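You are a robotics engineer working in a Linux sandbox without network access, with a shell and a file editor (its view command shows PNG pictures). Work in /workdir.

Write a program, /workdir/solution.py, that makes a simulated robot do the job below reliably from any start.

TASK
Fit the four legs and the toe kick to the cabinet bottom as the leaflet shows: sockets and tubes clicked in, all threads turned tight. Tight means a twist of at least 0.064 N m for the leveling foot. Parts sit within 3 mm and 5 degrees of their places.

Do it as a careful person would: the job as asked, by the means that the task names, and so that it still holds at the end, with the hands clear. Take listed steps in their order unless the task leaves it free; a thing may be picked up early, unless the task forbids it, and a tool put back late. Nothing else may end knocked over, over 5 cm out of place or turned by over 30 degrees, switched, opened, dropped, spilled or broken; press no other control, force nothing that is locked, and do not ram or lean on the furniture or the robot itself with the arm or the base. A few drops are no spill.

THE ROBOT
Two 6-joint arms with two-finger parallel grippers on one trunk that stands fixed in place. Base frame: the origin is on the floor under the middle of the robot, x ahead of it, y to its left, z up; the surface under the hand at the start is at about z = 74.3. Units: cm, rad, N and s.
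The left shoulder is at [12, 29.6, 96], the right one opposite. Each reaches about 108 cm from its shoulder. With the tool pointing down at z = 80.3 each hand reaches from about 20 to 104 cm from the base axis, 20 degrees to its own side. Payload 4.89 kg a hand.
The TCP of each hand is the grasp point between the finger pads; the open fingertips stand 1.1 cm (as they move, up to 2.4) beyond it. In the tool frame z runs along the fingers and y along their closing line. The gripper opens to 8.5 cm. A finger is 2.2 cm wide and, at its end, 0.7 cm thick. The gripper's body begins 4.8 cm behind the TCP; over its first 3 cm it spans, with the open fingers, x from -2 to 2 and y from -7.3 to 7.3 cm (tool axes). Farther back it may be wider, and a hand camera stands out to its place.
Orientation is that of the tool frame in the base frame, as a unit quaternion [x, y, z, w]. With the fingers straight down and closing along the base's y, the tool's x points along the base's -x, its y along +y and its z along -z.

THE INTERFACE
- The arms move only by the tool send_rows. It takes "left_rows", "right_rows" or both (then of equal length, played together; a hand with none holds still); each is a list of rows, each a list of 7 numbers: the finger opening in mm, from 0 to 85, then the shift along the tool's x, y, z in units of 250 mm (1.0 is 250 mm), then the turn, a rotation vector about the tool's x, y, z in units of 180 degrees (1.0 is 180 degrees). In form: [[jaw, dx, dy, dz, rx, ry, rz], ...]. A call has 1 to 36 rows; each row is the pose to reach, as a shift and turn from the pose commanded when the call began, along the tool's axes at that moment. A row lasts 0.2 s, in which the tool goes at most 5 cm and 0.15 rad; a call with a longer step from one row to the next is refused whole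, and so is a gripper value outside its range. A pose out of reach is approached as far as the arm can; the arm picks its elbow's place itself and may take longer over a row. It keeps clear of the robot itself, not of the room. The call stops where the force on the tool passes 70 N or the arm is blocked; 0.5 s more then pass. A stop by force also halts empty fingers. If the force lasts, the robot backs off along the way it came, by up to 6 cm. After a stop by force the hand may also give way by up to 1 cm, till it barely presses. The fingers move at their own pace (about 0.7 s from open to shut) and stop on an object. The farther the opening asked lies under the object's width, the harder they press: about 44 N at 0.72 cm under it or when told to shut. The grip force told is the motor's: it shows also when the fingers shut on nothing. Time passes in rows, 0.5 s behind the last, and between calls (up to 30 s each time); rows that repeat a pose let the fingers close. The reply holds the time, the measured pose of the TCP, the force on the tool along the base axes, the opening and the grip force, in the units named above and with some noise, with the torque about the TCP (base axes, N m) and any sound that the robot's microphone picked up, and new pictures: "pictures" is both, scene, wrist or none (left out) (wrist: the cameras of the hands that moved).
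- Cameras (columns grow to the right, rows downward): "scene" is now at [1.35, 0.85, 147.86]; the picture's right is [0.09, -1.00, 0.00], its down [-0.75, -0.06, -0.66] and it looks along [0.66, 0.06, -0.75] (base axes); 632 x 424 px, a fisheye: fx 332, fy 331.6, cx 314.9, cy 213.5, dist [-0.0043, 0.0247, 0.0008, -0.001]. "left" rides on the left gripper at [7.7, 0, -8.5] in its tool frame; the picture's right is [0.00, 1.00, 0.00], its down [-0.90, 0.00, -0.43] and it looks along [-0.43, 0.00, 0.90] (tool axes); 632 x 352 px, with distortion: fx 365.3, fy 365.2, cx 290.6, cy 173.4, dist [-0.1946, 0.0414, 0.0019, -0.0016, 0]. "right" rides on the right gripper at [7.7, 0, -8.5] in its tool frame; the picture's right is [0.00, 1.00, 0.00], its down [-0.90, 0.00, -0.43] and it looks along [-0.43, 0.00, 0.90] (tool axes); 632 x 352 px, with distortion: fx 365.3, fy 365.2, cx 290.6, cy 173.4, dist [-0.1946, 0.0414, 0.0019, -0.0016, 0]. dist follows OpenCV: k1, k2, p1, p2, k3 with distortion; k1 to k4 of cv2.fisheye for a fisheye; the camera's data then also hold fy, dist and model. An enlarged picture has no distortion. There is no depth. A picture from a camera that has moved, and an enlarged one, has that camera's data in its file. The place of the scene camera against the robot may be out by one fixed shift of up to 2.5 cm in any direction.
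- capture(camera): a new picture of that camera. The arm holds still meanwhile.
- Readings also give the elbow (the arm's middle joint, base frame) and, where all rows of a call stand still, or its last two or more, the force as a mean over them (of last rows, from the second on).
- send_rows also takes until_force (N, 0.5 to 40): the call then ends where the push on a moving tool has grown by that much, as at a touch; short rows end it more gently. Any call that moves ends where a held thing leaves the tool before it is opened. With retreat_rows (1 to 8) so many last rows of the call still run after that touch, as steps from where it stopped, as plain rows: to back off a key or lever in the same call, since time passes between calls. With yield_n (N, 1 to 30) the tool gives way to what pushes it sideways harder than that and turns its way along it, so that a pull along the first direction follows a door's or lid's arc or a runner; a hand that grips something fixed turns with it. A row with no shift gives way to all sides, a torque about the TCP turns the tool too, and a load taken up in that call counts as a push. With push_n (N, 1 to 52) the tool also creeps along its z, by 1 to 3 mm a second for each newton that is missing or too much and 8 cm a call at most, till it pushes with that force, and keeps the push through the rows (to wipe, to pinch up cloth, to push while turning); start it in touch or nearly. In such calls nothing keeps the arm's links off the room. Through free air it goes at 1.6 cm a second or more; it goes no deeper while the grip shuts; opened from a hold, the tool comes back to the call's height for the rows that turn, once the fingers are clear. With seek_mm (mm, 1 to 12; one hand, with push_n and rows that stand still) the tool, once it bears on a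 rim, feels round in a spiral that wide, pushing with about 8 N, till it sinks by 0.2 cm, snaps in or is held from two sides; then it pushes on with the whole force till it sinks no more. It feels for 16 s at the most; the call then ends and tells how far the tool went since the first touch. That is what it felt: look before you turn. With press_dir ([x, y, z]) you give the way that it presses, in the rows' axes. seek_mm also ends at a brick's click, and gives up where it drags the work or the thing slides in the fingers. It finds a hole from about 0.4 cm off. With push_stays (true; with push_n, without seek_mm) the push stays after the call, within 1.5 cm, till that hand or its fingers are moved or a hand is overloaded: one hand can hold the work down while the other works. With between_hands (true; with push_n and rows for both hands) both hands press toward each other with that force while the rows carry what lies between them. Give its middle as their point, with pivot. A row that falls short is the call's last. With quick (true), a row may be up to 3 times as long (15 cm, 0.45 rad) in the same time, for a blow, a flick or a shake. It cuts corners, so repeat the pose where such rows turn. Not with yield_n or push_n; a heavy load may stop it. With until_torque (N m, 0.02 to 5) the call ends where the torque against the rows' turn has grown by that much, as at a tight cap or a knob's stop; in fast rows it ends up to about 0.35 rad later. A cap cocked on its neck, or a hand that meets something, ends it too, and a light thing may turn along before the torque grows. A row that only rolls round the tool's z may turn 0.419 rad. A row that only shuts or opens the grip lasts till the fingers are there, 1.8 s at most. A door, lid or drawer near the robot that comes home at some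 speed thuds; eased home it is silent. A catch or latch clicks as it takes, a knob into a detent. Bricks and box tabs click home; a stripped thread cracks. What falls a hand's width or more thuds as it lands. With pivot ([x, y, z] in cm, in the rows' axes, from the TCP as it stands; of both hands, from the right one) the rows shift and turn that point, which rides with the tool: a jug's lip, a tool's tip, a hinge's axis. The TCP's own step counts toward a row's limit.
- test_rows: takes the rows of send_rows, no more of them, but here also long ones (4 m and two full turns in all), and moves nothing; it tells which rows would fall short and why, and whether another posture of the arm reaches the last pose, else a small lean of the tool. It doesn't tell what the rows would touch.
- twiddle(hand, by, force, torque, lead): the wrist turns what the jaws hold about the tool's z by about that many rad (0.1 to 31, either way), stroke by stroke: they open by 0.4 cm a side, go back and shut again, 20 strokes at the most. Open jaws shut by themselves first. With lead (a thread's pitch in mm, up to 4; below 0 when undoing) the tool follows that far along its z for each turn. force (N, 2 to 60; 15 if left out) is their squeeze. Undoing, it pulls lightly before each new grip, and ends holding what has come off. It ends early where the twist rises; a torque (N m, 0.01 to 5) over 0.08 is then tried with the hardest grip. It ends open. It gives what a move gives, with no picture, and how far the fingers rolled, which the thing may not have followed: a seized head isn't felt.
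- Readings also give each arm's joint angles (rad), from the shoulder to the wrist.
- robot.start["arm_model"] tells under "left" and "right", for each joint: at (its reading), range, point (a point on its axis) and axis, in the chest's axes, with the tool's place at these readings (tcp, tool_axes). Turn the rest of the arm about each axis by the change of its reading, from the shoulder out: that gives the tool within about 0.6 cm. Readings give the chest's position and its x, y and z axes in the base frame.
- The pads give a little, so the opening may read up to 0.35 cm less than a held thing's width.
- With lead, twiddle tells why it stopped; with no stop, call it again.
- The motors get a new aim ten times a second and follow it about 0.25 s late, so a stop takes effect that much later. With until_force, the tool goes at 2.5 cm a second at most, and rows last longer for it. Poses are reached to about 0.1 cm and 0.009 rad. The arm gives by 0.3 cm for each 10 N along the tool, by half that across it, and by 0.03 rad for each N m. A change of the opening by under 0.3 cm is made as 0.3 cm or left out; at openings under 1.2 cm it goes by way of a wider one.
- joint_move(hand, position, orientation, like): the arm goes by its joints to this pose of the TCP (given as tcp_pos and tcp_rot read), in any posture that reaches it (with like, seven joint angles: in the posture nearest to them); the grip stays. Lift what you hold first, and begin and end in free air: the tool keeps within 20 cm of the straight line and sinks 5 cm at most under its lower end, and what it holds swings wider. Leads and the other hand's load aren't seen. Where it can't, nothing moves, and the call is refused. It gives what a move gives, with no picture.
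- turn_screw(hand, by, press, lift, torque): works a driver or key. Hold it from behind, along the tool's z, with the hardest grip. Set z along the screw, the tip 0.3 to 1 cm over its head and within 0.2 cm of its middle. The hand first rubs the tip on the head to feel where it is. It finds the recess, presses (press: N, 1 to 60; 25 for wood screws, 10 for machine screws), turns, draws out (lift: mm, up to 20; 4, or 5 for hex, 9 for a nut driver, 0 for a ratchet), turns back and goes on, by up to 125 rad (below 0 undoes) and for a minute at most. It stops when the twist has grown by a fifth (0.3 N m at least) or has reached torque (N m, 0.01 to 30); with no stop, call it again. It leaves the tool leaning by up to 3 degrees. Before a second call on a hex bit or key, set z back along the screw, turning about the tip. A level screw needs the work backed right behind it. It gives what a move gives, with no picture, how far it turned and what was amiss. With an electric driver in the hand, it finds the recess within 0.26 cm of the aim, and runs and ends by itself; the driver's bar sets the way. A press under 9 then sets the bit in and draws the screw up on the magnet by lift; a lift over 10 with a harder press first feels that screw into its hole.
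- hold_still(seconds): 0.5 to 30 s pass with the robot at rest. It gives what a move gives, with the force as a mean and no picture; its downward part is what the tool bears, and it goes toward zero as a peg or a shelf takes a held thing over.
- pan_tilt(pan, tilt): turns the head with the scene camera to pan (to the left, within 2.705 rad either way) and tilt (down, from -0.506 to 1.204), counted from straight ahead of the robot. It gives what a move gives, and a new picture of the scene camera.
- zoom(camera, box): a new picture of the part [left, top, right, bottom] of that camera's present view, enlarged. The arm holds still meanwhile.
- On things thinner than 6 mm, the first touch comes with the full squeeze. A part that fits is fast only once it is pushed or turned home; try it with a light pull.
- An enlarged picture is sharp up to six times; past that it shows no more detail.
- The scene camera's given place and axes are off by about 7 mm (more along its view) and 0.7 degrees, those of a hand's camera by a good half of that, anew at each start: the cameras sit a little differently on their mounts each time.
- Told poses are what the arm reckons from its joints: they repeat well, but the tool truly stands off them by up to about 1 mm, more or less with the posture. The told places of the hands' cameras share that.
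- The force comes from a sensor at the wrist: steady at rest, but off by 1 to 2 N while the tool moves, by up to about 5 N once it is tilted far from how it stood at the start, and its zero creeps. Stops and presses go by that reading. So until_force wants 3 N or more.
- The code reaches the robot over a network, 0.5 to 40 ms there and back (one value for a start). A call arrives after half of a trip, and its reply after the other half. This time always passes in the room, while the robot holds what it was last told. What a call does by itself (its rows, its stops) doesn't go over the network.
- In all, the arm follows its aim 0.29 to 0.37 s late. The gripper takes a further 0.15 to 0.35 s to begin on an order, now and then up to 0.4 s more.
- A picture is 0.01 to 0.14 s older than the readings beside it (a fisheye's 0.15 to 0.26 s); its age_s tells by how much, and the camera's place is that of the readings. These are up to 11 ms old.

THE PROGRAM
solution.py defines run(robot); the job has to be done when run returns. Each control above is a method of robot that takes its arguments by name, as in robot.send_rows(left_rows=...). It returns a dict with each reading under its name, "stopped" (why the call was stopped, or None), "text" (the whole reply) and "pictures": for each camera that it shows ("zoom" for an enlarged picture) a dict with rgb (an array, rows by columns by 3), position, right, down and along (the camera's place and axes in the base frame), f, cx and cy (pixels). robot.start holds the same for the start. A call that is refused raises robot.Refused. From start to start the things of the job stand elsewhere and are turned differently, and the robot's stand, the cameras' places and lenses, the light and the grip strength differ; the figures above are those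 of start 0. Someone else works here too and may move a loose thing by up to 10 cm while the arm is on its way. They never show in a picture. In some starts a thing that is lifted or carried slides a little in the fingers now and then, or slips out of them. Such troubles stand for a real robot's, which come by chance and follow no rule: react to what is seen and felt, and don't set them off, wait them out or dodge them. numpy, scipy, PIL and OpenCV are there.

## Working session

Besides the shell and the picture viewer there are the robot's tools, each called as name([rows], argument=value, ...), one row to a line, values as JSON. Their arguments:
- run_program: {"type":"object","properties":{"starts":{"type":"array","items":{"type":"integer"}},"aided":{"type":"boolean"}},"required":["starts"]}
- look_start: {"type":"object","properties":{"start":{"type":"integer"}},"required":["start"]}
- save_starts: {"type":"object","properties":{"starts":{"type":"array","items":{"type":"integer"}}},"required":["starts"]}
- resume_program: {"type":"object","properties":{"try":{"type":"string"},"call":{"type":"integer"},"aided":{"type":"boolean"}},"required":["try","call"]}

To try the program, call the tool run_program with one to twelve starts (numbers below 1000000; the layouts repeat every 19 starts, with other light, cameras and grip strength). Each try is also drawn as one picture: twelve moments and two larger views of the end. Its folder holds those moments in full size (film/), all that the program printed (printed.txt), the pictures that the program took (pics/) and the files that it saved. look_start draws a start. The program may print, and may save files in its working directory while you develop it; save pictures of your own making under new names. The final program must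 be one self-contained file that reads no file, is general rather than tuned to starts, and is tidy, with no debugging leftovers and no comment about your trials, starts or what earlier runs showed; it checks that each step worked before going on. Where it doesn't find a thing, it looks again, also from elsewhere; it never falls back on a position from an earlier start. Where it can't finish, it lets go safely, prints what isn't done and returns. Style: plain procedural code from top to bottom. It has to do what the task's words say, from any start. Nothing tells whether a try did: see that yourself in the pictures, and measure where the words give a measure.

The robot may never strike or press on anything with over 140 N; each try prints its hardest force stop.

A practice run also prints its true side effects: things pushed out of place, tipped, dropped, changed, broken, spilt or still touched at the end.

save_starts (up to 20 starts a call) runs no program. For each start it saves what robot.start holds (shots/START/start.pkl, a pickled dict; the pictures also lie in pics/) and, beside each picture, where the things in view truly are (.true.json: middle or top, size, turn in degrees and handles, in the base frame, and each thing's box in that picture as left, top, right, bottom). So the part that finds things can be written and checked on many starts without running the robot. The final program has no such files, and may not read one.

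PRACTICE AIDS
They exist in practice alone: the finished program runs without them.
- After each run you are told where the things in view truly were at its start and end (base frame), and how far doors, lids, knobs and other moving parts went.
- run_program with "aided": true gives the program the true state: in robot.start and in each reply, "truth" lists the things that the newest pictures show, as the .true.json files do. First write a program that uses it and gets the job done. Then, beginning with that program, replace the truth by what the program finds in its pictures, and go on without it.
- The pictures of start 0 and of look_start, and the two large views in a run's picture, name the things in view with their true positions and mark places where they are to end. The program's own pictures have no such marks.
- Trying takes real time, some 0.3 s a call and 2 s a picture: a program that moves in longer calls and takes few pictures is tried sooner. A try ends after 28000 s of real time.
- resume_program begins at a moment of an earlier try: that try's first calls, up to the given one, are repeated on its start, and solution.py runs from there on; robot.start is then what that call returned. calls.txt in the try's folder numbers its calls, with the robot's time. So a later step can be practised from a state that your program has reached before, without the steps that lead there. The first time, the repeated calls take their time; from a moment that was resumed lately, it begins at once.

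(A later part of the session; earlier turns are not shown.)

```bash
cd /workdir && cat src/p1.py src/p4.py
```

```text
"""Fit four legs and the toe kick to the cabinet bottom, in the leaflet's order.

Units are cm, rad and N. A pose is a 4 x 4 matrix in the base frame.
"""
import itertools
import math

import cv2
import numpy as np
from scipy.optimize import least_squares
from scipy.spatial.transform import Rotation

PI = math.pi
X, Y, Z = np.eye(3)
HANDS = ("left", "right")
SIDE = {"left": 1, "right": -1}


class Failed(Exception):
    """A step did not work."""


# ---------------------------------------------------------------- poses

def turn(axis, angle):
    """Rotation matrix about a unit axis; one for each angle if several are given."""
    return Rotation.from_rotvec(np.multiply.outer(angle, axis)).as_matrix()


def pose(position=(0, 0, 0), rotation=np.eye(3)):
    position, rotation = np.asarray(position, float), np.asarray(rotation, float)
    result = np.zeros(np.broadcast_shapes(position.shape[:-1], rotation.shape[:-2]) + (4, 4))
    result[..., :3, :3], result[..., :3, 3], result[..., 3, 3] = rotation, position, 1
    return result


def inverse(frame):
    return np.linalg.inv(frame)


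def apply(frame, points):
    return np.asarray(points, float) @ frame[:3, :3].T + frame[:3, 3]


def shifted(frame, shift):
    return pose(frame[..., :3, 3] + shift, frame[..., :3, :3])


def turned(frame, rotation, point):
    """The frame turned about a point of the base frame."""
    return pose(point - rotation @ point, rotation) @ frame


def rotation_vector(rotation):
    return Rotation.from_matrix(rotation).as_rotvec()


def gap_between(first, second):
    """How far poses are apart, with turns counted at a lever of 10 cm."""
    error = inverse(first) @ second
    return np.maximum(length(error[..., :3, 3]), 10 * length(rotation_vector(error[..., :3, :3])))


def yaw_of(frame):
    return math.atan2(frame[1, 0], frame[0, 0])


def wrapped(angle, period=2 * PI):
    return (angle + period / 2) % period - period / 2


def length(vector):
    return np.linalg.norm(vector, axis=-1)


def unit(vector):
    return vector / np.maximum(length(vector), 1e-9)[..., None]


def circle_angles(count):
    return np.arange(count) * 2 * PI / count


def levelling(up):
    """The shortest rotation that brings a direction onto the vertical."""
    axis = np.cross(up, Z)
    return turn(unit(axis) if length(axis) > 1e-6 else Y, math.atan2(length(axis), up[2]))


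# ---------------------------------------------------------------- the parts

def cylinder(radius, *levels, at=(0, 0), sides=32):
    return np.array([[at[0] + radius * math.cos(a), at[1] + radius * math.sin(a), z]
                     for z in levels for a in circle_angles(sides)])


def block(xs, ys, zs):
    return np.array(list(itertools.product(xs, ys, zs)), float)


def rounded(points, radius):
    directions = unit(np.array([d for d in itertools.product((-1, 0, 1), repeat=3) if any(d)], float))
    return (points[:, None] + radius * directions).reshape(-1, 3)


def leaning(degrees):
    return np.array([math.sin(math.radians(degrees)), 0, math.cos(math.radians(degrees))])


# The panel's frame lies in the middle of its top, with x pointing away from FRONT.
LEGS = [(9.2, -9.8), (9.2, 9.8), (-5.2, -9.8), (-5.2, 9.8)]
FRONT_LEGS = LEGS[2:]
PEGS = list(itertools.product((-1.6, 1.6), repeat=2))
HOLES = np.array([[x + a, y + b, 0] for x, y in LEGS for a, b in PEGS])
HOLDER_HOLES = list(itertools.product((-4.1, 4.1), repeat=2))
PANEL_HEIGHT = 2.1
HOLDER_HEIGHT = 2.5
FOOT_HEIGHT = 3.45
BOARD_AHEAD = 4.63

# What stands round the table, in the frame of the panel as it is first found: a railing, a bench and a wall.
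ROOM = [block((-110, 60), (65, 90), [23]), block((12, 60), (-90, -66), [14]), block((46, 70), (-90, 90), [120])]

# Weights of red, green and blue by which a surface stands out from what lies around it.
DARK, PALE, BLUE = (-1.2, 0, 1), (-1, 0, 1.2), (-1, 0, 1)
BRIGHT, DIM = (0.5, 0.5, 0), (-0.5, -0.5, 0)

# Each shape is a set of convex pieces with its origin at the bottom of its axis.
SHAPE = {
    "socket": [rounded(block((-2.45, 2.45), (-2.45, 2.45), (1.15, 1.35)), 0.25),
               np.vstack([cylinder(2.0, 1.6, 3.4), cylinder(1.9, 3.5)])]
    + [cylinder(0.37, 0, 0.9, at=peg, sides=8) for peg in PEGS],
    "tube": [cylinder(1.7, 1.8, 8.6), cylinder(1.3, 0, 1.8)],
    "clip": [cylinder(2.15, 0, 1.8), block((-3.4, -2.1), (-0.25, 0.25), (0, 1.5)),
             np.vstack([block((-3.75, -3.4), (-0.8, 0.8), (0, 1.5)), block((-3.75, -3.4), (-0.25, 0.25), [2.3])])],
    "foot": [np.vstack([cylinder(2.52, 2.1, 3.3), cylinder(2.37, 3.45)]),
             np.vstack([cylinder(0.9, 0.2, 2.1), cylinder(0.7, 0)])],
    "board": [block((-0.6, 0.6), np.linspace(-14, 14, 15), (0, 10))],
    "panel": [block((-14, 14), (-15, 15), [0])],
    "holder": [block((-6.65, 6.65), (-6.65, 6.65), (-HOLDER_HEIGHT, 0))],
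}
VERTICES = {kind: np.vstack(pieces) for kind, pieces in SHAPE.items()}
MIDDLE = {kind: (points.min(0) + points.max(0)) / 2 * Z for kind, points in VERTICES.items()}
BRACKETS = [block((0.6, 1.6), (y - 1.3, y + 1.3), (2.2, 4.9)) for y in (-9.8, 9.8)]

# Outlines to look for: pieces, their colour, and the direction they must be seen from.
OUTLINES = {
    "socket": [(SHAPE["socket"], DARK, None), ([cylinder(1.33, 3.33)], DIM, Z)],
    "tube": [(SHAPE["tube"], DARK, None)],
    "clip": [(SHAPE["clip"], BLUE, None)],
    "foot": [(SHAPE["foot"], PALE, None), ([cylinder(1.9, 3.45)], DIM, Z), ([cylinder(1.2, 3.45)], BRIGHT, Z)],
    "board": [([block((-0.6, 0.6), (-14, 14), [10])], BRIGHT, Z)],
    "panel": [(SHAPE["panel"], BRIGHT, Z), ([cylinder(0.4, 0, at=hole, sides=12) for hole in HOLES], DIM, Z)],
    "holder": [(SHAPE["holder"], BRIGHT, Z), ([cylinder(1.07, 0, at=hole) for hole in HOLDER_HOLES], DIM, Z)],
}

# The ways a part can lie: its direction that then points up, the number and range of its
# headings, and a handicap for the ways that are unusual.
RESTS = {
    "socket": [(Z, 6, PI / 2, 0), (-Z, 6, PI / 2, 0.08), (leaning(110), 16, 2 * PI, 0.08)],
    "tube": [(X, 24, 2 * PI, 0), (Z, 1, 0, 0.1), (-Z, 1, 0, 0.1)],
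    "clip": [(Z, 24, 2 * PI, 0), (leaning(175), 24, 2 * PI, 0.05), (Y, 16, 2 * PI, 0.08)],
    "foot": [(Z, 1, 0, 0), (leaning(25), 12, 2 * PI, 0.05), (leaning(49), 16, 2 * PI, 0), (X, 16, 2 * PI, 0),
             (-Z, 1, 0, 0.1)],
}
PARTS = ("socket", "tube", "clip", "foot")
ROUND_PARTS = ("tube", "foot")

# Height of a fitted part's origin over the panel.
SEATED = {"socket": -0.9, "tube": 0.8, "clip": 2.6, "foot": 7.45}
# The same where it first meets the part that takes it.
MOUTH = {"socket": 0.0, "tube": 2.6, "clip": 9.4, "foot": 9.4}
# How far it then sinks in without force.
FREE_WAY = {"socket": 0.8, "tube": 1.45, "clip": 1.5, "foot": 0.65}


def middle_of(kind, frame):
    return apply(frame, MIDDLE[kind])


def bottom_of(kind, frame):
    return apply(frame, VERTICES[kind])[:, 2].min()


def resting(kind, rotation, point, level):
    """The pose of a thing that lies on a level with its middle over a point."""
    position = np.array([point[0], point[1], 0]) - rotation @ MIDDLE[kind]
    position[2] = level - (VERTICES[kind] @ rotation[2]).min()
    return pose(position, rotation)


def fingertip(width):
    """How far the fingertips stand beyond the TCP at an opening."""
    return 1.07 + 0.95 * (math.sqrt(5.715 ** 2 - (width / 2 - 0.49) ** 2) - 4.304)


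def finger_pieces(width):
    """Both fingers as convex pieces in the tool frame."""
    tip, half = fingertip(width), width / 2
    finger = [np.vstack([block((-1.1, 1.1), (half, half + 0.7), [tip]),
                         block((-1.1, 1.1), (half, half + 1.3), (tip - 1.8, tip - 3.8))]),
              np.vstack([block((-1.4, 1.4), (half, half + 1.4), [tip - 3.8]),
                         block((-1.8, 1.8), (half + 0.3, half + 3.0), [tip - 5.8])])]
    return [piece * [1, side, 1] for piece in finger for side in (-1, 1)]


# ---------------------------------------------------------------- what is known

state = {}


# ---------------------------------------------------------------- moving

def command(name, **arguments):
    try:
        reply = getattr(state["robot"], name)(**arguments)
    except state["robot"].Refused as refusal:
        raise Failed(f"{name} was refused: {refusal}") from None
    if "left_tcp_pos" in reply:
        state["reading"] = reply
    state["snapped"] |= "snap" in reply["text"]
    return reply


def reading(hand, name):
    return state["reading"][f"{hand}_{name}"]


def tool(hand):
    return pose(reading(hand, "tcp_pos"), Rotation.from_quat(reading(hand, "tcp_rot")).as_matrix())


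def held_by(hand):
    held = state["held"]
    return held if held and held["hand"] == hand else None


def send(hand, start, path, **options):
    """One call of rows through poses; tells why it was stopped, if it was."""
    steps = inverse(start) @ np.array(path)
    rows = np.c_[np.full(len(path), 10 * state["opening"][hand]), steps[:, :3, 3] / 25, rotation_vector(steps[:, :3, :3]) / PI]
    stopped = command("send_rows", **{f"{hand}_rows": rows.tolist()}, **options)["stopped"]
    held = held_by(hand)
    if held and reading(hand, "width") < 0.7 * held["width"] - 0.2:
        command("hold_still", seconds=1.5)
        held["width"] = reading(hand, "width")
        state["held"] = held if held["width"] > 0.25 else None
        raise Failed(f"the {held['kind']} slipped from the grip")
    return stopped


def stand(hand, rows, **options):
    return send(hand, np.eye(4), [np.eye(4)] * rows, **options)


def set_fingers(hand, opening):
    state["opening"][hand] = min(opening, 8.5)
    stand(hand, 2)


def steps_between(start, goal, stride):
    shift, turning = goal[:3, 3] - start[:3, 3], rotation_vector(start[:3, :3].T @ goal[:3, :3])
    count = max(1, math.ceil(length(shift) / stride), math.ceil(length(turning) / 0.145))
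    shares = np.arange(1, count + 1)[:, None] / count
    return list(pose(start[:3, 3] + shares * shift, start[:3, :3] @ Rotation.from_rotvec(shares * turning).as_matrix()))


def move(hand, *goals, stride=4.8, **options):
    """Go through poses in straight lines; tells why the arm was stopped, if it was."""
    path = [tool(hand)]
    for goal in goals + goals[-1:]:
        path += steps_between(path[-1], goal, stride)
    for first in range(0, len(path) - 1, 20):
        stopped = send(hand, path[first], path[first + 1:first + 21], **options)
        if stopped:
            return stopped
    return None


def miss(hand, goal):
    return gap_between(goal, tool(hand))


def go(hand, *goals, within=1.0, stride=4.8):
    """Move through free air, and correct the arrival if it is not within a tolerance."""
    for _ in range(3):
        stopped = move(hand, *goals, stride=stride)
        if stopped:
            raise Failed(f"the {hand} arm was stopped: {stopped}")
        if miss(hand, goals[-1]) < within:
            return
        goals = goals[-1:]
    if miss(hand, goals[-1]) > within + 0.3:
        raise Failed(f"the {hand} arm fell short")


def lift(hand, height, **options):
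    """Go straight up, or down if the height is negative; tells why the arm was stopped, if it was."""
    return move(hand, within_reach(hand, shifted(tool(hand), height * Z)), **options)


def load_of(hand):
    """Points of what the hand holds, in the tool frame."""
    held = held_by(hand)
    if not held:
        return np.zeros((0, 3))
    points = VERTICES[held["kind"]]
    return apply(held["pose"], points[::max(1, len(points) // 40) | 1])


def span_of(hand):
    return reading(hand, "width") if held_by(hand) else max(state["opening"][hand], reading(hand, "width"))


def wrist_path(hand, start, goal):
    """Poses along a straight line, with the joints of the wrist turning evenly."""
    first, last = arm_posture(hand, start)[0], arm_posture(hand, goal)[0]
    shift = goal[:3, 3] - start[:3, 3]
    count = max(1, math.ceil(abs(last - first).sum() / 0.14), math.ceil(length(shift) / 4))
    shares = np.linspace(0, 1, count + 1)[:, None]
    return within_reach(hand, pose(start[:3, 3] + shares * shift, wrist_rotation(first + shares * (last - first))))


def travel(hand, goal, within=1.0, stride=4.8):
    """Go up, over and down to a pose, no higher than it takes to pass everything."""
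    for other in HANDS:
        if other != hand:
            park(other)
    state["parked"][hand] = False
    pass_over(hand, goal, within, stride)


def pass_over(hand, goal, within=1.0, stride=4.8):
    start, prisms = tool(hand), obstacles()
    for level in np.arange(min(start[2, 3], goal[2, 3]), 125, 1.5):
        path = wrist_path(hand, *(shifted(end, max(level - end[2, 3], 0) * Z) for end in (start, goal)))
        if clearance(hand, path, span_of(hand), prisms, state["table"] + 4.5, load_of(hand)).min() > 1.8:
            break
    rise, descent = (within_reach(hand, np.array(steps_between(end, shifted(end, (top - end[2, 3]) * Z), stride)))
                     for end, top in ((start, path[0, 2, 3]), (goal, path[-1, 2, 3])))
    go(hand, *rise, *path, *descent[::-1], goal, within=within, stride=stride)


def parking_pose(hand):
    return pose([42, SIDE[hand] * 42, 118], DOWN)


def park(hand):
    if not state["parked"][hand]:
        pass_over(hand, parking_pose(hand), within=3)
        state["parked"][hand] = True


def downward(hand):
    return (-tool(hand)[2, :3]).tolist()


def ease_off(hand):
    """Rise till the hand hardly presses any more."""
    for _ in range(3):
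        push = reading(hand, "ft_force")[2]
        if push > 7:
            lift(hand, 0.03 * push)


# ---------------------------------------------------------------- looking

def hand_picture(hand):
    view = command("capture", camera=hand)["pictures"][hand]
    lens, ideal = (np.array([[view["f"], 0, view["cx"]], [0, fy, view["cy"]], [0, 0, 1]]) for fy in (view["fy"], view["f"]))
    rgb = cv2.undistort(view["rgb"], lens, np.array(view["dist"]), None, ideal)
    picture = make_picture(dict(view, rgb=rgb), hand, state["mount"][hand])
    return hide(picture, finger_pieces(reading(hand, "width")), tool(hand), 0.25)


def turn_head(point):
    tilt = math.atan2(state["head"]["position"][2] - point[2], length(point[:2]))
    state["head"] = command("pan_tilt", pan=math.atan2(point[1], point[0]), tilt=min(tilt, 1.2))["pictures"]["scene"]


def scene_picture(point, radius):
    """An enlarged picture of the surroundings of a point."""
    view = state["head"]
    local = apply(inverse(camera_pose(view) @ state["mount"]["scene"]), point)
    pixel = [view["cx"], view["cy"]] + view["f"] * math.atan2(length(local[:2]), local[2]) * unit(local[:2])
    size = np.array(view["rgb"].shape[1::-1])
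    half = min(view["f"] * math.atan2(radius, length(local)), size[1] / 2 - 1)
    pixel = pixel.clip(half, size - half)
    zoomed = command("zoom", camera="scene", box=[*(pixel - half).tolist(), *(pixel + half).tolist()])["pictures"]["zoom"]
    return make_picture(zoomed, "scene", state["mount"]["scene"])


def aiming(point, rotations, distance, aside=0.0):
    """Tool poses whose camera has a point at a distance, in the middle or some way aside."""
    offset = CAMERA_PLACE + np.multiply.outer(distance, CAMERA_AXIS) + np.multiply.outer(aside, Y)
    return pose(point - np.einsum("...ij,...j->...i", rotations, offset), rotations)


def viewpoint(hand, targets, distance, like=None, asides=(0,), without=(None, None)):
    """The best pose from which the hand's camera sees some points, and its cost."""
    heading, tilt, farther, aside = (values.ravel() for values in np.meshgrid(
        circle_angles(24), np.arange(-0.3, 0.8, 0.15), (0, 3, 7, 12), asides))
    tools = aiming(targets.mean(0), tool_rotation(heading, tilt), distance + farther, aside)
    costs = strain(hand, tools, 1) + 0.12 * farther + 3 * tilt ** 2
    if like is not None:
        costs += 0.5 * abs(arm_posture(hand, tools)[0] - arm_posture(hand, like)[0]).sum(-1)
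    order = np.argsort(costs)[:300]
    tools, costs = tools[order], costs[order]
    costs += 12 * blocked(tools[:, :3, 3] + tools[:, :3, :3] @ CAMERA_PLACE, targets, obstacles(*without))
    costs[clearance(hand, tools, span_of(hand), obstacles(), state["table"] + 4.5, load_of(hand)) < 1.8] = np.inf
    return tools[costs.argmin()], costs.min()


def look(hand, targets, distance, **preferences):
    goal, cost = viewpoint(hand, targets, distance, **preferences)
    if not np.isfinite(cost):
        raise Failed(f"the {hand} camera can't be brought to see the place")
    if not held_by(hand):
        state["opening"][hand] = 8.5
    travel(hand, goal)
    return hand_picture(hand)


def around(point, radius):
    return point + cylinder(radius, 0, sides=6)


def assembly_outlines():
    """What can be seen of the panel with the parts fitted so far."""
    free = [hole for index, hole in enumerate(HOLES) if ("socket", LEGS[index // 4]) not in state["fitted"]]
    bores = [cylinder(1.33, 3.33 + SEATED["socket"], at=leg) for leg in LEGS
             if ("socket", leg) in state["fitted"] and ("tube", leg) not in state["fitted"]]
    groups = [([cylinder(0.4, 0, at=hole, sides=12) for hole in free] + bores, DIM, Z),
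              (fitted_pieces(("socket", "tube")), DARK, None), (fitted_pieces(("foot",)), PALE, None)]
    return OUTLINES["panel"][:1] + [group for group in groups if group[0]]


def measure_panel(picture, leg):
    """Follow the panel, which slides a little on its mat when parts are pushed in."""
    picture = hide(picture, fitted_pieces(("clip",)), state["panel"], 0.1)
    panel, share = fit(assembly_outlines(), state["panel"], [picture], [1, 1, 0.01, 1e-4, 1e-4, 0.03],
                       apply(state["panel"], [*leg, 0]), 0.9)
    if share < 0.3:
        raise Failed("the panel is not where it was")
    state["panel"] = pose(panel[:3, 3], turn(Z, yaw_of(panel)))


def in_plain_sight(picture, part):
    eye, middle = picture["pose"][:3, 3], middle_of(part["kind"], part["pose"])
    return share_in_sight(picture, part["kind"], part["pose"]) > 0.85 and blocked(eye, around(middle, 1.5), obstacles(part)) == 0


def note_parts(picture):
    """Bring the list of loose parts up to date with a picture."""
    picture = hide(picture, fitted_pieces(), state["panel"], 0.3)
    if state["board"] is not None:
        picture = hide(picture, BRACKETS, state["board"], 0.3)
    found, kept = find_parts(picture), []
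    for part in found:
        near = depth_of(picture, part["pose"][:3, 3]) < 34
        part["seen by"] = picture["camera"] if near and part["sight"] > 0.8 else None
    for old in state["loose"]:
        old["seen by"] = None
        twins = [part for part in found if length(middle_of(part["kind"], part["pose"]) - middle_of(old["kind"], old["pose"])) < 3]
        for twin in twins:
            twin["failures"] = old["failures"]
        if twins and all(part["sight"] < 0.8 for part in twins):
            found = [part for part in found if all(part is not twin for twin in twins)]
            kept.append(old)
        elif not twins and not in_plain_sight(picture, old):
            kept.append(old)
    state["loose"] = kept + found


def survey():
    """Look over the whole table with the scene camera."""
    for hand in HANDS:
        park(hand)
    pictures = [scene_picture(state["panel"][:3, 3] + [3, side, 0], 34) for side in (-36, 36, 0)]
    panel = find_flat(pictures[2], "panel", assembly_outlines(), state["panel"][2, 3], state["panel"][:3, 3], 13)
    if panel is not None and abs(wrapped(yaw_of(panel) - yaw_of(state["panel"]))) < PI / 2:
        state["panel"] = pose(panel[:3, 3], turn(Z, yaw_of(panel)))
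    holder = board = None
    for picture, side in zip(pictures, (-30, 30)):
        place = state["panel"][:3, 3] + [0, side, 0]
        if holder is None:
            holder = find_flat(picture, "holder", OUTLINES["holder"], state["table"] + HOLDER_HEIGHT, place, 22)
        if board is None and not (state["held"] and state["held"]["kind"] == "board"):
            board = find_board(picture, place, 22, state["table"] + 0.5)
    if holder is not None:
        state["holder"] = holder
    if board is not None:
        state["board"] = state["stand"] = board
    for picture in pictures:
        note_parts(picture)


def search(kind):
    """Look for a part from the head, then with the hands into the places that it can't see."""
    def missing():
        return all(part["kind"] != kind for part in state["loose"])

    places = [] if state["board"] is None else [apply(state["board"], [9, y, 1]) for y in (-7, 7)]
    places += [apply(state["panel"], [x, y, 0]) for y in (0, -25, 25, -48, 48) for x in (-8, 14, 30)]
    for place in places:
        if not missing():
            return
        cost, hand = min((viewpoint(hand, around(place, 4), 30)[1], hand) for hand in HANDS)
        if cost < 15:
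            note_parts(look(hand, around(place, 4), 30))
    if missing():
        survey()
    if missing():
        raise Failed(f"no {kind} is to be found")


def calibrate_hand(hand):
    """Find how a hand's camera sits on its mount, and with it the panel's pose."""
    middle = apply(state["panel"], [2, 0, 0])
    outward = unit((middle - ARM_BASE[hand]) * (X + Y))
    bearing, pictures = math.atan2(outward[1], outward[0]), []
    for heading, tilt, aside in ((-1.3, 0, 0), (-0.3, 0.35, -8), (0.3, 0.35, 8), (0, -0.1, 0), (1.3, 0, 0)):
        travel(hand, within_reach(hand, aiming(middle, tool_rotation(bearing + heading, tilt), 33, aside)), within=3)
        pictures.append(hand_picture(hand))
    state["mount"][hand], panel = calibrate(pictures, state["panel"], [5, 5, 0.3, 0.1], [0.4] * 3 + [0.012] * 3)
    return panel


def prepare():
    """Find the panel, calibrate the cameras on its holes and take stock of the table."""
    state["head"] = state["reading"]["pictures"]["scene"]
    for hand in HANDS:
        go(hand, parking_pose(hand), within=3)
    level = state["table"] + PANEL_HEIGHT
    for ahead in ([70, 0], [60, 35], [60, -35]):
        turn_head(np.append(ahead, level))
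        rough = find_flat(scene_picture(np.append(ahead, level), 55), "panel", OUTLINES["panel"][:1], level, ahead, 30, rise=2)
        if rough is not None:
            turn_head(rough[:3, 3])
            close_up = scene_picture(rough[:3, 3], 22)
            state["panel"] = find_flat(close_up, "panel", OUTLINES["panel"], level, rough[:3, 3], 6, rise=2)
            if state["panel"] is not None:
                break
    else:
        raise Failed("the panel is not to be found")
    state["panel"][2, 3] = level
    state["room"] = state["panel"]
    overview = scene_picture(state["panel"][:3, 3] + 12 * X, 75)
    state["walls"] = find_walls(overview)
    first, second = (calibrate_hand(hand) for hand in HANDS)
    state["panel"] = pose((first[:3, 3] + second[:3, 3]) / 2, turn(Z, yaw_of(first) + wrapped(yaw_of(second) - yaw_of(first)) / 2))
    state["room"], state["table"] = state["panel"], state["panel"][2, 3] - PANEL_HEIGHT
    state["mount"]["scene"], _ = calibrate([close_up], state["panel"], [0.01, 0.01, 0.01, 1e-4], [2] * 3 + [0.015] * 3)
    state["walls"] = find_walls(dict(overview, pose=overview["told"] @ state["mount"]["scene"]))
    survey()
```

```bash
cd /workdir && cat src/p5.py src/p6.py src/p7.py
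```

```text
# ---------------------------------------------------------------- taking and holding

def choose(kind, leg):
    """The plan for the part of a kind that is easiest to fit, or for a part that is in the way of all."""
    search(kind)

    def effort(plan):
        part = plan["part"]
        x, y, _ = apply(inverse(state["panel"]), part["pose"][:3, 3])
        on_or_behind_panel = x > -15 and abs(y) < 16
        doubt = 3 * part["failures"] + 4 * max(0.7 - part["score"], 0)
        return plan["cost"] + doubt - 2 * (part["seen by"] == plan.get("hand", "")) - 5 * on_or_behind_panel

    wanted = [part for part in state["loose"] if part["kind"] == kind]
    plans = [plan_for(part, leg) for part in wanted]
    if all("grasp" not in plan for plan in plans):
        plans += [dict(staged_plan(other, leg, HOLDS[other["kind"]][0], LAYINGS[other["kind"]][0]), part=other)
                  for other in state["loose"] if other["kind"] != kind
                  and any(length(other["pose"][:3, 3] - part["pose"][:3, 3]) < 12 for part in wanted)]
    return min(plans, key=effort)


def forget(part):
    state["loose"] = [dict(other, **{"seen by": None}) for other in state["loose"] if other is not part]


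def inspect(hand, part, like):
    """Look at a part from near by, from up to three places; forget it if it is never seen."""
    targets = around(middle_of(part["kind"], part["pose"]), 2)
    for distance, aside in ((19, 0), (24, -6), (24, 6)):
        note_parts(look(hand, targets, distance, like=like, asides=(aside,), without=(part, None)))
        if all(other is not part for other in state["loose"]):
            return
    forget(part)


def pick(hand, kind, frame, grasp, opening, width):
    """Take hold of a thing from above."""
    goal = frame @ grasp
    state["opening"][hand] = opening
    travel(hand, backed_off(goal, 3.5), within=0.12)
    state["failed grasps"].append(goal)
    move(hand, goal, stride=0.5, until_force=7)
    if miss(hand, goal) > 0.45:
        raise Failed(f"the fingers met something on the way to the {kind}")
    set_fingers(hand, 0)
    if abs(reading(hand, "width") - width + 0.1) > 0.45:
        set_fingers(hand, opening)
        raise Failed(f"the fingers missed the {kind}")
    state["failed grasps"].pop()
    off = inverse(tool(hand)) @ goal
    along_pads = pose(off[:3, 3] * (X + Z), turn(Y, rotation_vector(off[:3, :3])[1]))
    state["held"] = {"hand": hand, "kind": kind, "width": width, "pose": along_pads @ inverse(grasp)}


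def let_go(hand, rise=4):
    held, state["held"] = state["held"], None
    set_fingers(hand, held["width"] + 1.6)
    if rise:
        lift(hand, rise)


def measure_held(picture):
    """Fit the held part's pose in the fingers to a picture; a slight swing is put down to noise."""
    held = state["held"]
    kind, place = held["kind"], tool(held["hand"])
    frame = place @ held["pose"]
    closing, axis = place[:3, 1], frame[:3, 2]
    axes = np.array([closing, unit(np.cross(axis, closing)), axis]).T
    pivot = apply(place, (fingertip(held["width"]) - 1) * Z)

    def fitted(swing, slide, search, swing_spread=0.1):
        start = shifted(turned(frame, turn(closing, swing), pivot), axes[:, 1:] @ slide)
        result, share = fit(OUTLINES[kind], start, [picture], [0.04, 0.3, 0.3, swing_spread, 0.004, 0.15], pivot, search, axes)
        return share - 0.1 * abs(swing) - 0.04 * length(np.array(slide)), result

    share, best = fitted(0, (0, 0), 0.4)
    if share < 0.75:
        tries = [fitted(swing, slide, 0.6) for swing in (0, -0.25, 0.25, -0.5, 0.5) for slide in ((0, 0), (0, -0.8), (0.8, 0), (-0.8, 0))]
        share, best = max(tries + [(share + 0.05, best)], key=lambda result: result[0])
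    if share < 0.35:
        raise Failed(f"the {kind} doesn't sit in the fingers as it should")
    if length(best[:3, 2] - axis) < 0.07:
        best = fitted(0, (best[:3, 3] - frame[:3, 3]) @ axes[:, 1:], 0.3, 0.005)[1]
    held["pose"] = inverse(place) @ best
    return hide(picture, SHAPE[kind], best)


def lay_down(hand, *choices):
    """Lay the held part at the most convenient pose of the first set of poses that has one."""
    held = state["held"]
    kind = held["kind"]
    try:
        measure_held(hand_picture(hand))
        margin = 1.0
    except Failed:
        margin = 4.0
    grasps_now = spins(kind) @ inverse(held["pose"])
    for places in choices:
        costs = staging_costs(hand, kind, places, grasps_now, held["width"])
        costs += 5 * abs((places[:, None] @ grasps_now)[..., 2, 1])
        if np.isfinite(costs.min()):
            break
    else:
        raise Failed(f"there is no room to lay the {kind} down")
    place, grasp = np.unravel_index(costs.argmin(), costs.shape)
    goal = places[place] @ grasps_now[grasp]
    travel(hand, shifted(goal, margin * Z), within=0.15)
    lift(hand, -margin - 0.4, stride=0.15, until_force=3.5)
    frame = tool(hand) @ held["pose"]
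    let_go(hand)
    state["loose"].append({"kind": kind, "pose": frame, "score": 1, "sight": 1, "seen by": None, "failures": 0})


def fetch(kind, leg):
    """Take up a part in such a way that it can be fitted to a leg."""
    for _ in range(14):
        plan = choose(kind, leg)
        part = plan["part"]
        hand = plan.get("hand") or nearest_hand(part["pose"][:3, 3])
        if part["seen by"] != hand:
            part["failures"] += 0.3
            inspect(hand, part, part["pose"] @ plan["grasp"] if "grasp" in plan else None)
            continue
        if "grasp" not in plan:
            raise Failed(f"the {kind} lies where no hand can take it")
        part["seen by"], part["failures"] = None, part["failures"] + 1
        pick(hand, part["kind"], part["pose"], plan["grasp"], plan["opening"], plan["width"])
        forget(part)
        if plan["stage"] is None:
            return hand
        lift(hand, 5)
        lay_down(hand, plan["stage"][None])
    raise Failed(f"no {kind} could be taken up")


# ---------------------------------------------------------------- fitting

def best_seating(hand, kind, leg):
    """The hand's pose when the part that it holds is seated."""
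    held = state["held"]
    tools = seat_choices(kind, leg) @ inverse(held["pose"])
    costs = seat_costs(hand, kind, leg, tools, held["width"])
    costs += 0.1 * abs(arm_posture(hand, tools)[0] - arm_posture(hand, tool(hand))[0]).sum(-1)
    if not np.isfinite(costs.min()):
        raise Failed(f"the {kind} can't be brought to its seat as it is held")
    return tools[costs.argmin()]


def enter(hand, kind, leg):
    """Look at part and seat, then lower the part till it is in; gives the hand's pose for the end."""
    depth = MOUTH[kind] - SEATED[kind]
    for twist, asides in ((0, (-5, 5)), (0.035, (-7,)), (-0.035, (7,))):
        mouth = seat(kind, leg, MOUTH[kind])[:3, 3]
        picture = look(hand, around(mouth, 2), 21, like=best_seating(hand, kind, leg), asides=asides, without=(None, leg))
        measure_panel(measure_held(picture), leg)
        goal = turned(best_seating(hand, kind, leg), turn(Z, twist * (kind == "socket")), mouth)

        def sunk():
            return goal[2, 3] + depth - tool(hand)[2, 3]

        travel(hand, shifted(goal, (depth + 0.6) * Z), within=0.06)
        move(hand, shifted(goal, (depth - FREE_WAY[kind] - 0.2) * Z), stride=0.12, until_force=7)
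        if sunk() < 0.55 * FREE_WAY[kind]:
            stand(hand, 3, push_n=6 if kind == "foot" else 10, seek_mm=4, press_dir=downward(hand))
        if sunk() > 0.55 * FREE_WAY[kind]:
            return goal
        lift(hand, 1.5)
    raise Failed(f"the {kind} didn't find its way in")


def click_in(hand, kind, leg):
    state["snapped"] = False
    goal = enter(hand, kind, leg)
    for force in (12, 25, 38, 51):
        if not state["snapped"]:
            stand(hand, 5, push_n=force, press_dir=downward(hand))
    ease_off(hand)
    home = state["snapped"] or (tool(hand)[2, 3] - goal[2, 3] < 0.15 and lift(hand, 1, stride=0.1, until_force=5))
    if not home:
        raise Failed(f"the {kind} didn't click in")
    let_go(hand)


def slide_on(hand, kind, leg):
    goal = enter(hand, kind, leg)
    for seeks_left in (3, 2, 1, 0):
        if tool(hand)[2, 3] - goal[2, 3] > 0.3:
            lift(hand, goal[2, 3] - 0.3 - tool(hand)[2, 3], stride=0.4, until_force=6)
        if tool(hand)[2, 3] - goal[2, 3] < 0.6:
            break
        if not seeks_left:
            raise Failed("the clip stuck on the tube")
        stand(hand, 3, push_n=10, seek_mm=3, press_dir=downward(hand))
    ease_off(hand)
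    let_go(hand)


def turning_pose(hand, top):
    """The most upright pose in which the hand can turn a foot whose top is at a point."""
    outward = unit((top - ARM_BASE[hand]) * (X + Y))
    for lean in np.arange(0, 0.2, 0.01):
        rotation = tool_rotation(math.atan2(outward[1], outward[0]), lean)
        goal = pose(top + rotation[:, 2] * (2.1 - fingertip(5.05)), rotation)
        if arm_posture(hand, goal)[1] < LONGEST_STRETCH:
            break
    return goal


def felt_height(hand, leg):
    """The height of a leg's top over the panel, by touch."""
    lift(hand, 3.5)
    set_fingers(hand, 2.6)
    start = tool(hand)
    way = seat("foot", leg, MOUTH["foot"] - 0.3)[:3, 3] - apply(start, fingertip(2.6) * Z)
    move(hand, shifted(start, way * (X + Y)), shifted(start, way), stride=0.2, until_force=4)
    height = apply(tool(hand), np.vstack(finger_pieces(2.6)))[:, 2].min() - state["panel"][2, 3]
    lift(hand, 3)
    return height


def screw_in(hand, kind, leg):
    """Start the foot in its thread, then turn it till it is tight and all the way down."""
    enter(hand, kind, leg)
    start, foot = tool(hand), tool(hand) @ state["held"]["pose"]
    send(hand, start, [turned(start, turn(Z, -angle), foot[:3, 3]) for angle in np.arange(1, 8) * 0.14],
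         push_n=4, press_dir=downward(hand))
    top = apply(tool(hand) @ state["held"]["pose"], FOOT_HEIGHT * Z)
    let_go(hand, rise=0)
    for attempt in range(3):
        state["fitted"][kind, leg] = pose([*leg, top[2] - FOOT_HEIGHT - state["panel"][2, 3]])
        goal = turning_pose(hand, top)
        go(hand, *wrist_path(hand, tool(hand), goal), goal, within=0.08, stride=1)
        if attempt:
            command("twiddle", hand=hand, by=-2, torque=0.2, lead=-4)
        tight = any("rose to the torque" in command("twiddle", hand=hand, by=25, torque=0.11, lead=4)["text"] for _ in range(3))
        state["opening"][hand] = reading(hand, "width")
        height = felt_height(hand, leg) - FOOT_HEIGHT
        if tight and abs(height - SEATED[kind]) < 0.3:
            return
        if height < SEATED[kind] - 0.8:
            del state["fitted"][kind, leg]
            raise Failed("the foot fell out of the tube")
        top = seat(kind, leg, height + FOOT_HEIGHT)[:3, 3]
        set_fingers(hand, 6.7)
    raise Failed("the foot doesn't come tight")


# ---------------------------------------------------------------- the toe kick

def find_board(picture, point, radius, level):
    """The standing board, with its brackets on the side on which they are seen, or else the far one."""
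    board = find_flat(picture, "board", OUTLINES["board"], level + 10, point, radius)
    if board is None:
        return None
    half_turn = pose(rotation=turn(Z, PI))
    if apply(inverse(board), picture["pose"][:3, 3])[0] < 0:
        board = board @ half_turn
    light = colour_masks(picture)["light"]
    brackets, face = (light[silhouette(picture, pieces, board) > 0] for pieces in (BRACKETS, SHAPE["board"]))
    return board if len(brackets) and np.median(brackets) < 0.6 * np.median(face) else board @ half_turn


def measure_clip(hand, leg):
    """Look at a clip from the front; gives how far it is turned from its place."""
    head = apply(state["panel"], [leg[0] - 3, leg[1], 4])
    picture = look(hand, around(head, 1), 22, like=pose(head, tool_rotation(yaw_of(state["panel"]))), without=(None, leg))
    measure_panel(picture, leg)
    picture = hide(picture, [cylinder(1.7, 4.4, 9.4), cylinder(2.52, 9.5, 10.9)], seat("clip", leg, 0), 0.05)
    evidence = (2 * colour_masks(picture)["blue"] - 1) * ~picture["hidden"]
    turns = [seat("clip", leg) @ pose(rotation=turn(Z, angle)) for angle in circle_angles(72)]
    guess = max(turns, key=lambda frame: evidence[silhouette(picture, SHAPE["clip"], frame) > 0].sum())
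    clip, share = fit(OUTLINES["clip"], guess, [picture], [0.05, 0.05, 0.2, 1e-3, 1e-3, 0.3], guess[:3, 3])
    if share < 0.5:
        raise Failed("a clip is not seen in its place")
    angle = yaw_of(inverse(state["panel"]) @ clip)
    state["fitted"]["clip", leg] = pose([*leg, SEATED["clip"]], turn(Z, angle))
    return angle


def align_clip(hand, leg):
    """Turn a clip by its head till that points to the front."""
    for _ in range(4):
        angle = measure_clip(hand, leg)
        if abs(angle) < 0.1:
            return
        rotation = tool_rotation(0, 0.45)
        pinch = pose([-3.5, 0, 0.7] - rotation[:, 2] * fingertip(1.6), rotation)
        start, end = (seat("clip", leg) @ pose(rotation=turn(Z, yaw)) @ pinch for yaw in (angle, 0))
        state["opening"][hand] = 3.6
        travel(hand, start @ pose(-5 * Z), within=0.1)
        if not move(hand, start, stride=0.4, until_force=6):
            set_fingers(hand, 1.4)
            axis = seat("clip", leg)[:3, 3]
            move(hand, *(turned(start, turn(Z, -share * angle), axis) for share in np.linspace(0.1, 1, 10)), until_force=8)
            set_fingers(hand, 3.6)
        go(hand, tool(hand) @ pose(-5 * Z))
    raise Failed("a clip can't be turned to the front")


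def board_seat(height=0.0, ahead=0.0, twist=0.0):
    return state["panel"] @ pose([FRONT_LEGS[0][0] - BOARD_AHEAD - ahead, 0, height], turn(Z, twist))


def take_board():
    if state["board"] is None:
        raise Failed("the toe kick is not to be found")
    top = apply(state["board"], 10 * Z)
    hand = nearest_hand(top)
    picture = look(hand, around(top, 0.3) + Z, 28, like=pose(top, tool_rotation(wrapped(yaw_of(state["board"]), PI))))
    board = find_board(picture, top, 12, state["board"][2, 3])
    if board is None:
        raise Failed("the toe kick is not where it was")
    options = pose(8.8 * Z, tool_rotation(np.array([-PI / 2, PI / 2])))
    grasp = options[(strain(hand, board @ options, 5) + strain(hand, board_seat() @ options, 5)).argmin()]
    state["board"] = board
    pick(hand, "board", board, grasp, 4, 1.2)
    state["board"] = None
    lift(hand, 3, stride=1)


def seen_board(picture, place):
    """The board's pose as a picture from the front shows it, within the plane of a pose near it."""
    top = apply(place, 10 * Z)
    fits = [fit(OUTLINES["board"], shifted(turned(place, turn(place[:3, 0], swing), top), -drop * Z), [picture],
                [0.01, 0.01, 1, 0.1, 1e-4, 1e-4], top, 0.6, place[:3, :3]) for swing in np.arange(-3, 4) * 0.06 for drop in (0, 1)]
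    board, share = max(fits, key=lambda result: result[1] - 0.05 * board_gap(result[0], place))
    if share < 0.35:
        raise Failed("the toe kick is not seen where it should be")
    shifts = np.arange(-50, 51) * 0.04
    ends = block([-0.6], (-14, 14), np.linspace(0.6, 9.4, 32)) + shifts[:, None, None] * Y
    inner, outer = (sample(np.log(picture["rgb"] + 10), project(picture, apply(board, ends + side * Y))) for side in (-0.12, 0.12))
    contrasts = length((inner - outer).reshape(len(shifts), 2, 4, 8, 3).mean(3)).mean(2) + 1e-3
    return board @ pose(shifts[(1 / contrasts).sum(1).argmin()] * Y)


def board_gap(first, second):
    """How far apart the brackets are in two poses of the board."""
    brackets = [[1, leg[1], 3.5] for leg in FRONT_LEGS]
    return length(apply(first, brackets) - apply(second, brackets)).max()


def hang_board(hand):
    """Lower the board's brackets over the clips' heads, aiming a little differently each time."""
    held = state["held"]
    grasped = held["pose"]
    travel(hand, board_seat(5, 2) @ inverse(grasped), stride=3)
    for ahead, twist in ((0.14, 0), (0.28, 0), (0, 0), (0.14, 0.012), (0.14, -0.012), (0.42, 0), (-0.14, 0)):
        seen = seen_board(scene_picture(board_seat(10)[:3, 3], 22), tool(hand) @ held["pose"])
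        held["pose"] = inverse(tool(hand)) @ seen if board_gap(seen, tool(hand) @ grasped) > 0.35 else grasped
        go(hand, board_seat(4, ahead, twist) @ inverse(held["pose"]), within=0.05, stride=0.6)
        lift(hand, -4.5, stride=0.2, until_force=6)
        height = (tool(hand) @ held["pose"])[2, 3] - state["panel"][2, 3]
        if height < 0.45:
            return
        lift(hand, 5 - height, stride=0.3, until_force=10)
    raise Failed("the toe kick doesn't slide onto the clips")


def fit_board():
    if state["board"] is not None and length(state["board"][:3, 3] - board_seat()[:3, 3]) < 5:
        take_board()
    carrier = state["held"]["hand"] if state["held"] else None
    for leg in FRONT_LEGS:
        align_clip("left" if carrier == "right" else "right", leg)
    if not carrier:
        take_board()
    hand = state["held"]["hand"]
    hang_board(hand)
    let_go(hand)
    state["board"] = board_seat()
    park(hand)
    picture = scene_picture(board_seat(5)[:3, 3], 22)
    measure_panel(hide(picture, SHAPE["board"], board_seat(), 0.5), (0, 0))
    if board_gap(seen_board(picture, board_seat()), board_seat()) > 0.42:
        raise Failed("the toe kick didn't stay in its place")


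# ---------------------------------------------------------------- the job

def free_hands():
    """Draw the hands up and out of the way; a part that is stuck is left where it is."""
    for hand in HANDS:
        if not state["parked"][hand]:
            held = held_by(hand)
            under_top = state["panel"][2, 3] + 12 - bottom_of(held["kind"], tool(hand) @ held["pose"]) if held else 4
            if lift(hand, max(under_top, 0.1), stride=0.5, until_force=15) and held:
                let_go(hand)
            park(hand)


def put_aside():
    """Lay the held part on a free spot, or stand the board back in its stand."""
    held = state["held"]
    hand, kind = held["hand"], held["kind"]
    if kind == "board":
        travel(hand, shifted(state["stand"], 3 * Z) @ inverse(held["pose"]), within=0.1, stride=3)
        lift(hand, -3.5, stride=0.2, until_force=6)
        state["board"] = state["stand"]
        let_go(hand)
    else:
        lay_down(hand, staging_places(kind, LAYINGS[kind][0]), staging_places(kind, -held["pose"][2, :3]))


def persist(step, *arguments):
    """Do a step; after a mishap look at everything anew and try it again."""
    for attempt in range(6):
        try:
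            if attempt:
                free_hands()
                survey()
            return step(*arguments)
        except Failed as trouble:
            print(f"Trouble: {trouble}")
    raise Failed("a step failed six times")


def install(kind, leg, fitting):
    if (kind, leg) in state["fitted"]:
        raise Failed(f"a {kind} is on its leg but not home")
    if state["held"]:
        put_aside()
    fitting(fetch(kind, leg), kind, leg)
    state["fitted"][kind, leg] = pose([*leg, SEATED[kind]])


def finish():
    """Put down whatever is still held and clear the hands away."""
    for _ in range(3):
        try:
            if state["held"]:
                free_hands()
            if state["held"]:
                put_aside()
            free_hands()
            return
        except Failed as trouble:
            print(f"Trouble: {trouble}")
    if state["held"]:
        hand = state["held"]["hand"]
        lift(hand, state["table"] - tool(hand)[2, 3], stride=0.5, until_force=5)
        let_go(hand, rise=20)


def run(robot):
    state.update(robot=robot, reading=robot.start, snapped=False, held=None,
                 opening={hand: 8.5 for hand in HANDS}, parked={hand: True for hand in HANDS},
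                 mount={camera: np.eye(4) for camera in HANDS + ("scene",)}, table=74.0,
                 room=None, panel=None, holder=None, board=None, stand=None, walls=[], loose=[], fitted={})
    state["failed grasps"] = []
    steps = [(kind, install, kind, leg, fitting) for kind, legs, fitting in (
        ("socket", LEGS, click_in), ("tube", LEGS, click_in), ("clip", FRONT_LEGS, slide_on), ("foot", LEGS, screw_in))
        for leg in legs] + [("toe kick", fit_board)]
    try:
        prepare()
        while steps:
            persist(*steps[0][1:])
            steps.pop(0)
        print("The legs and the toe kick are fitted.")
    except Failed as trouble:
        print(f"Giving up, since {trouble}. Not done: {', '.join(step[0] for step in steps)}.")
    finish()
```

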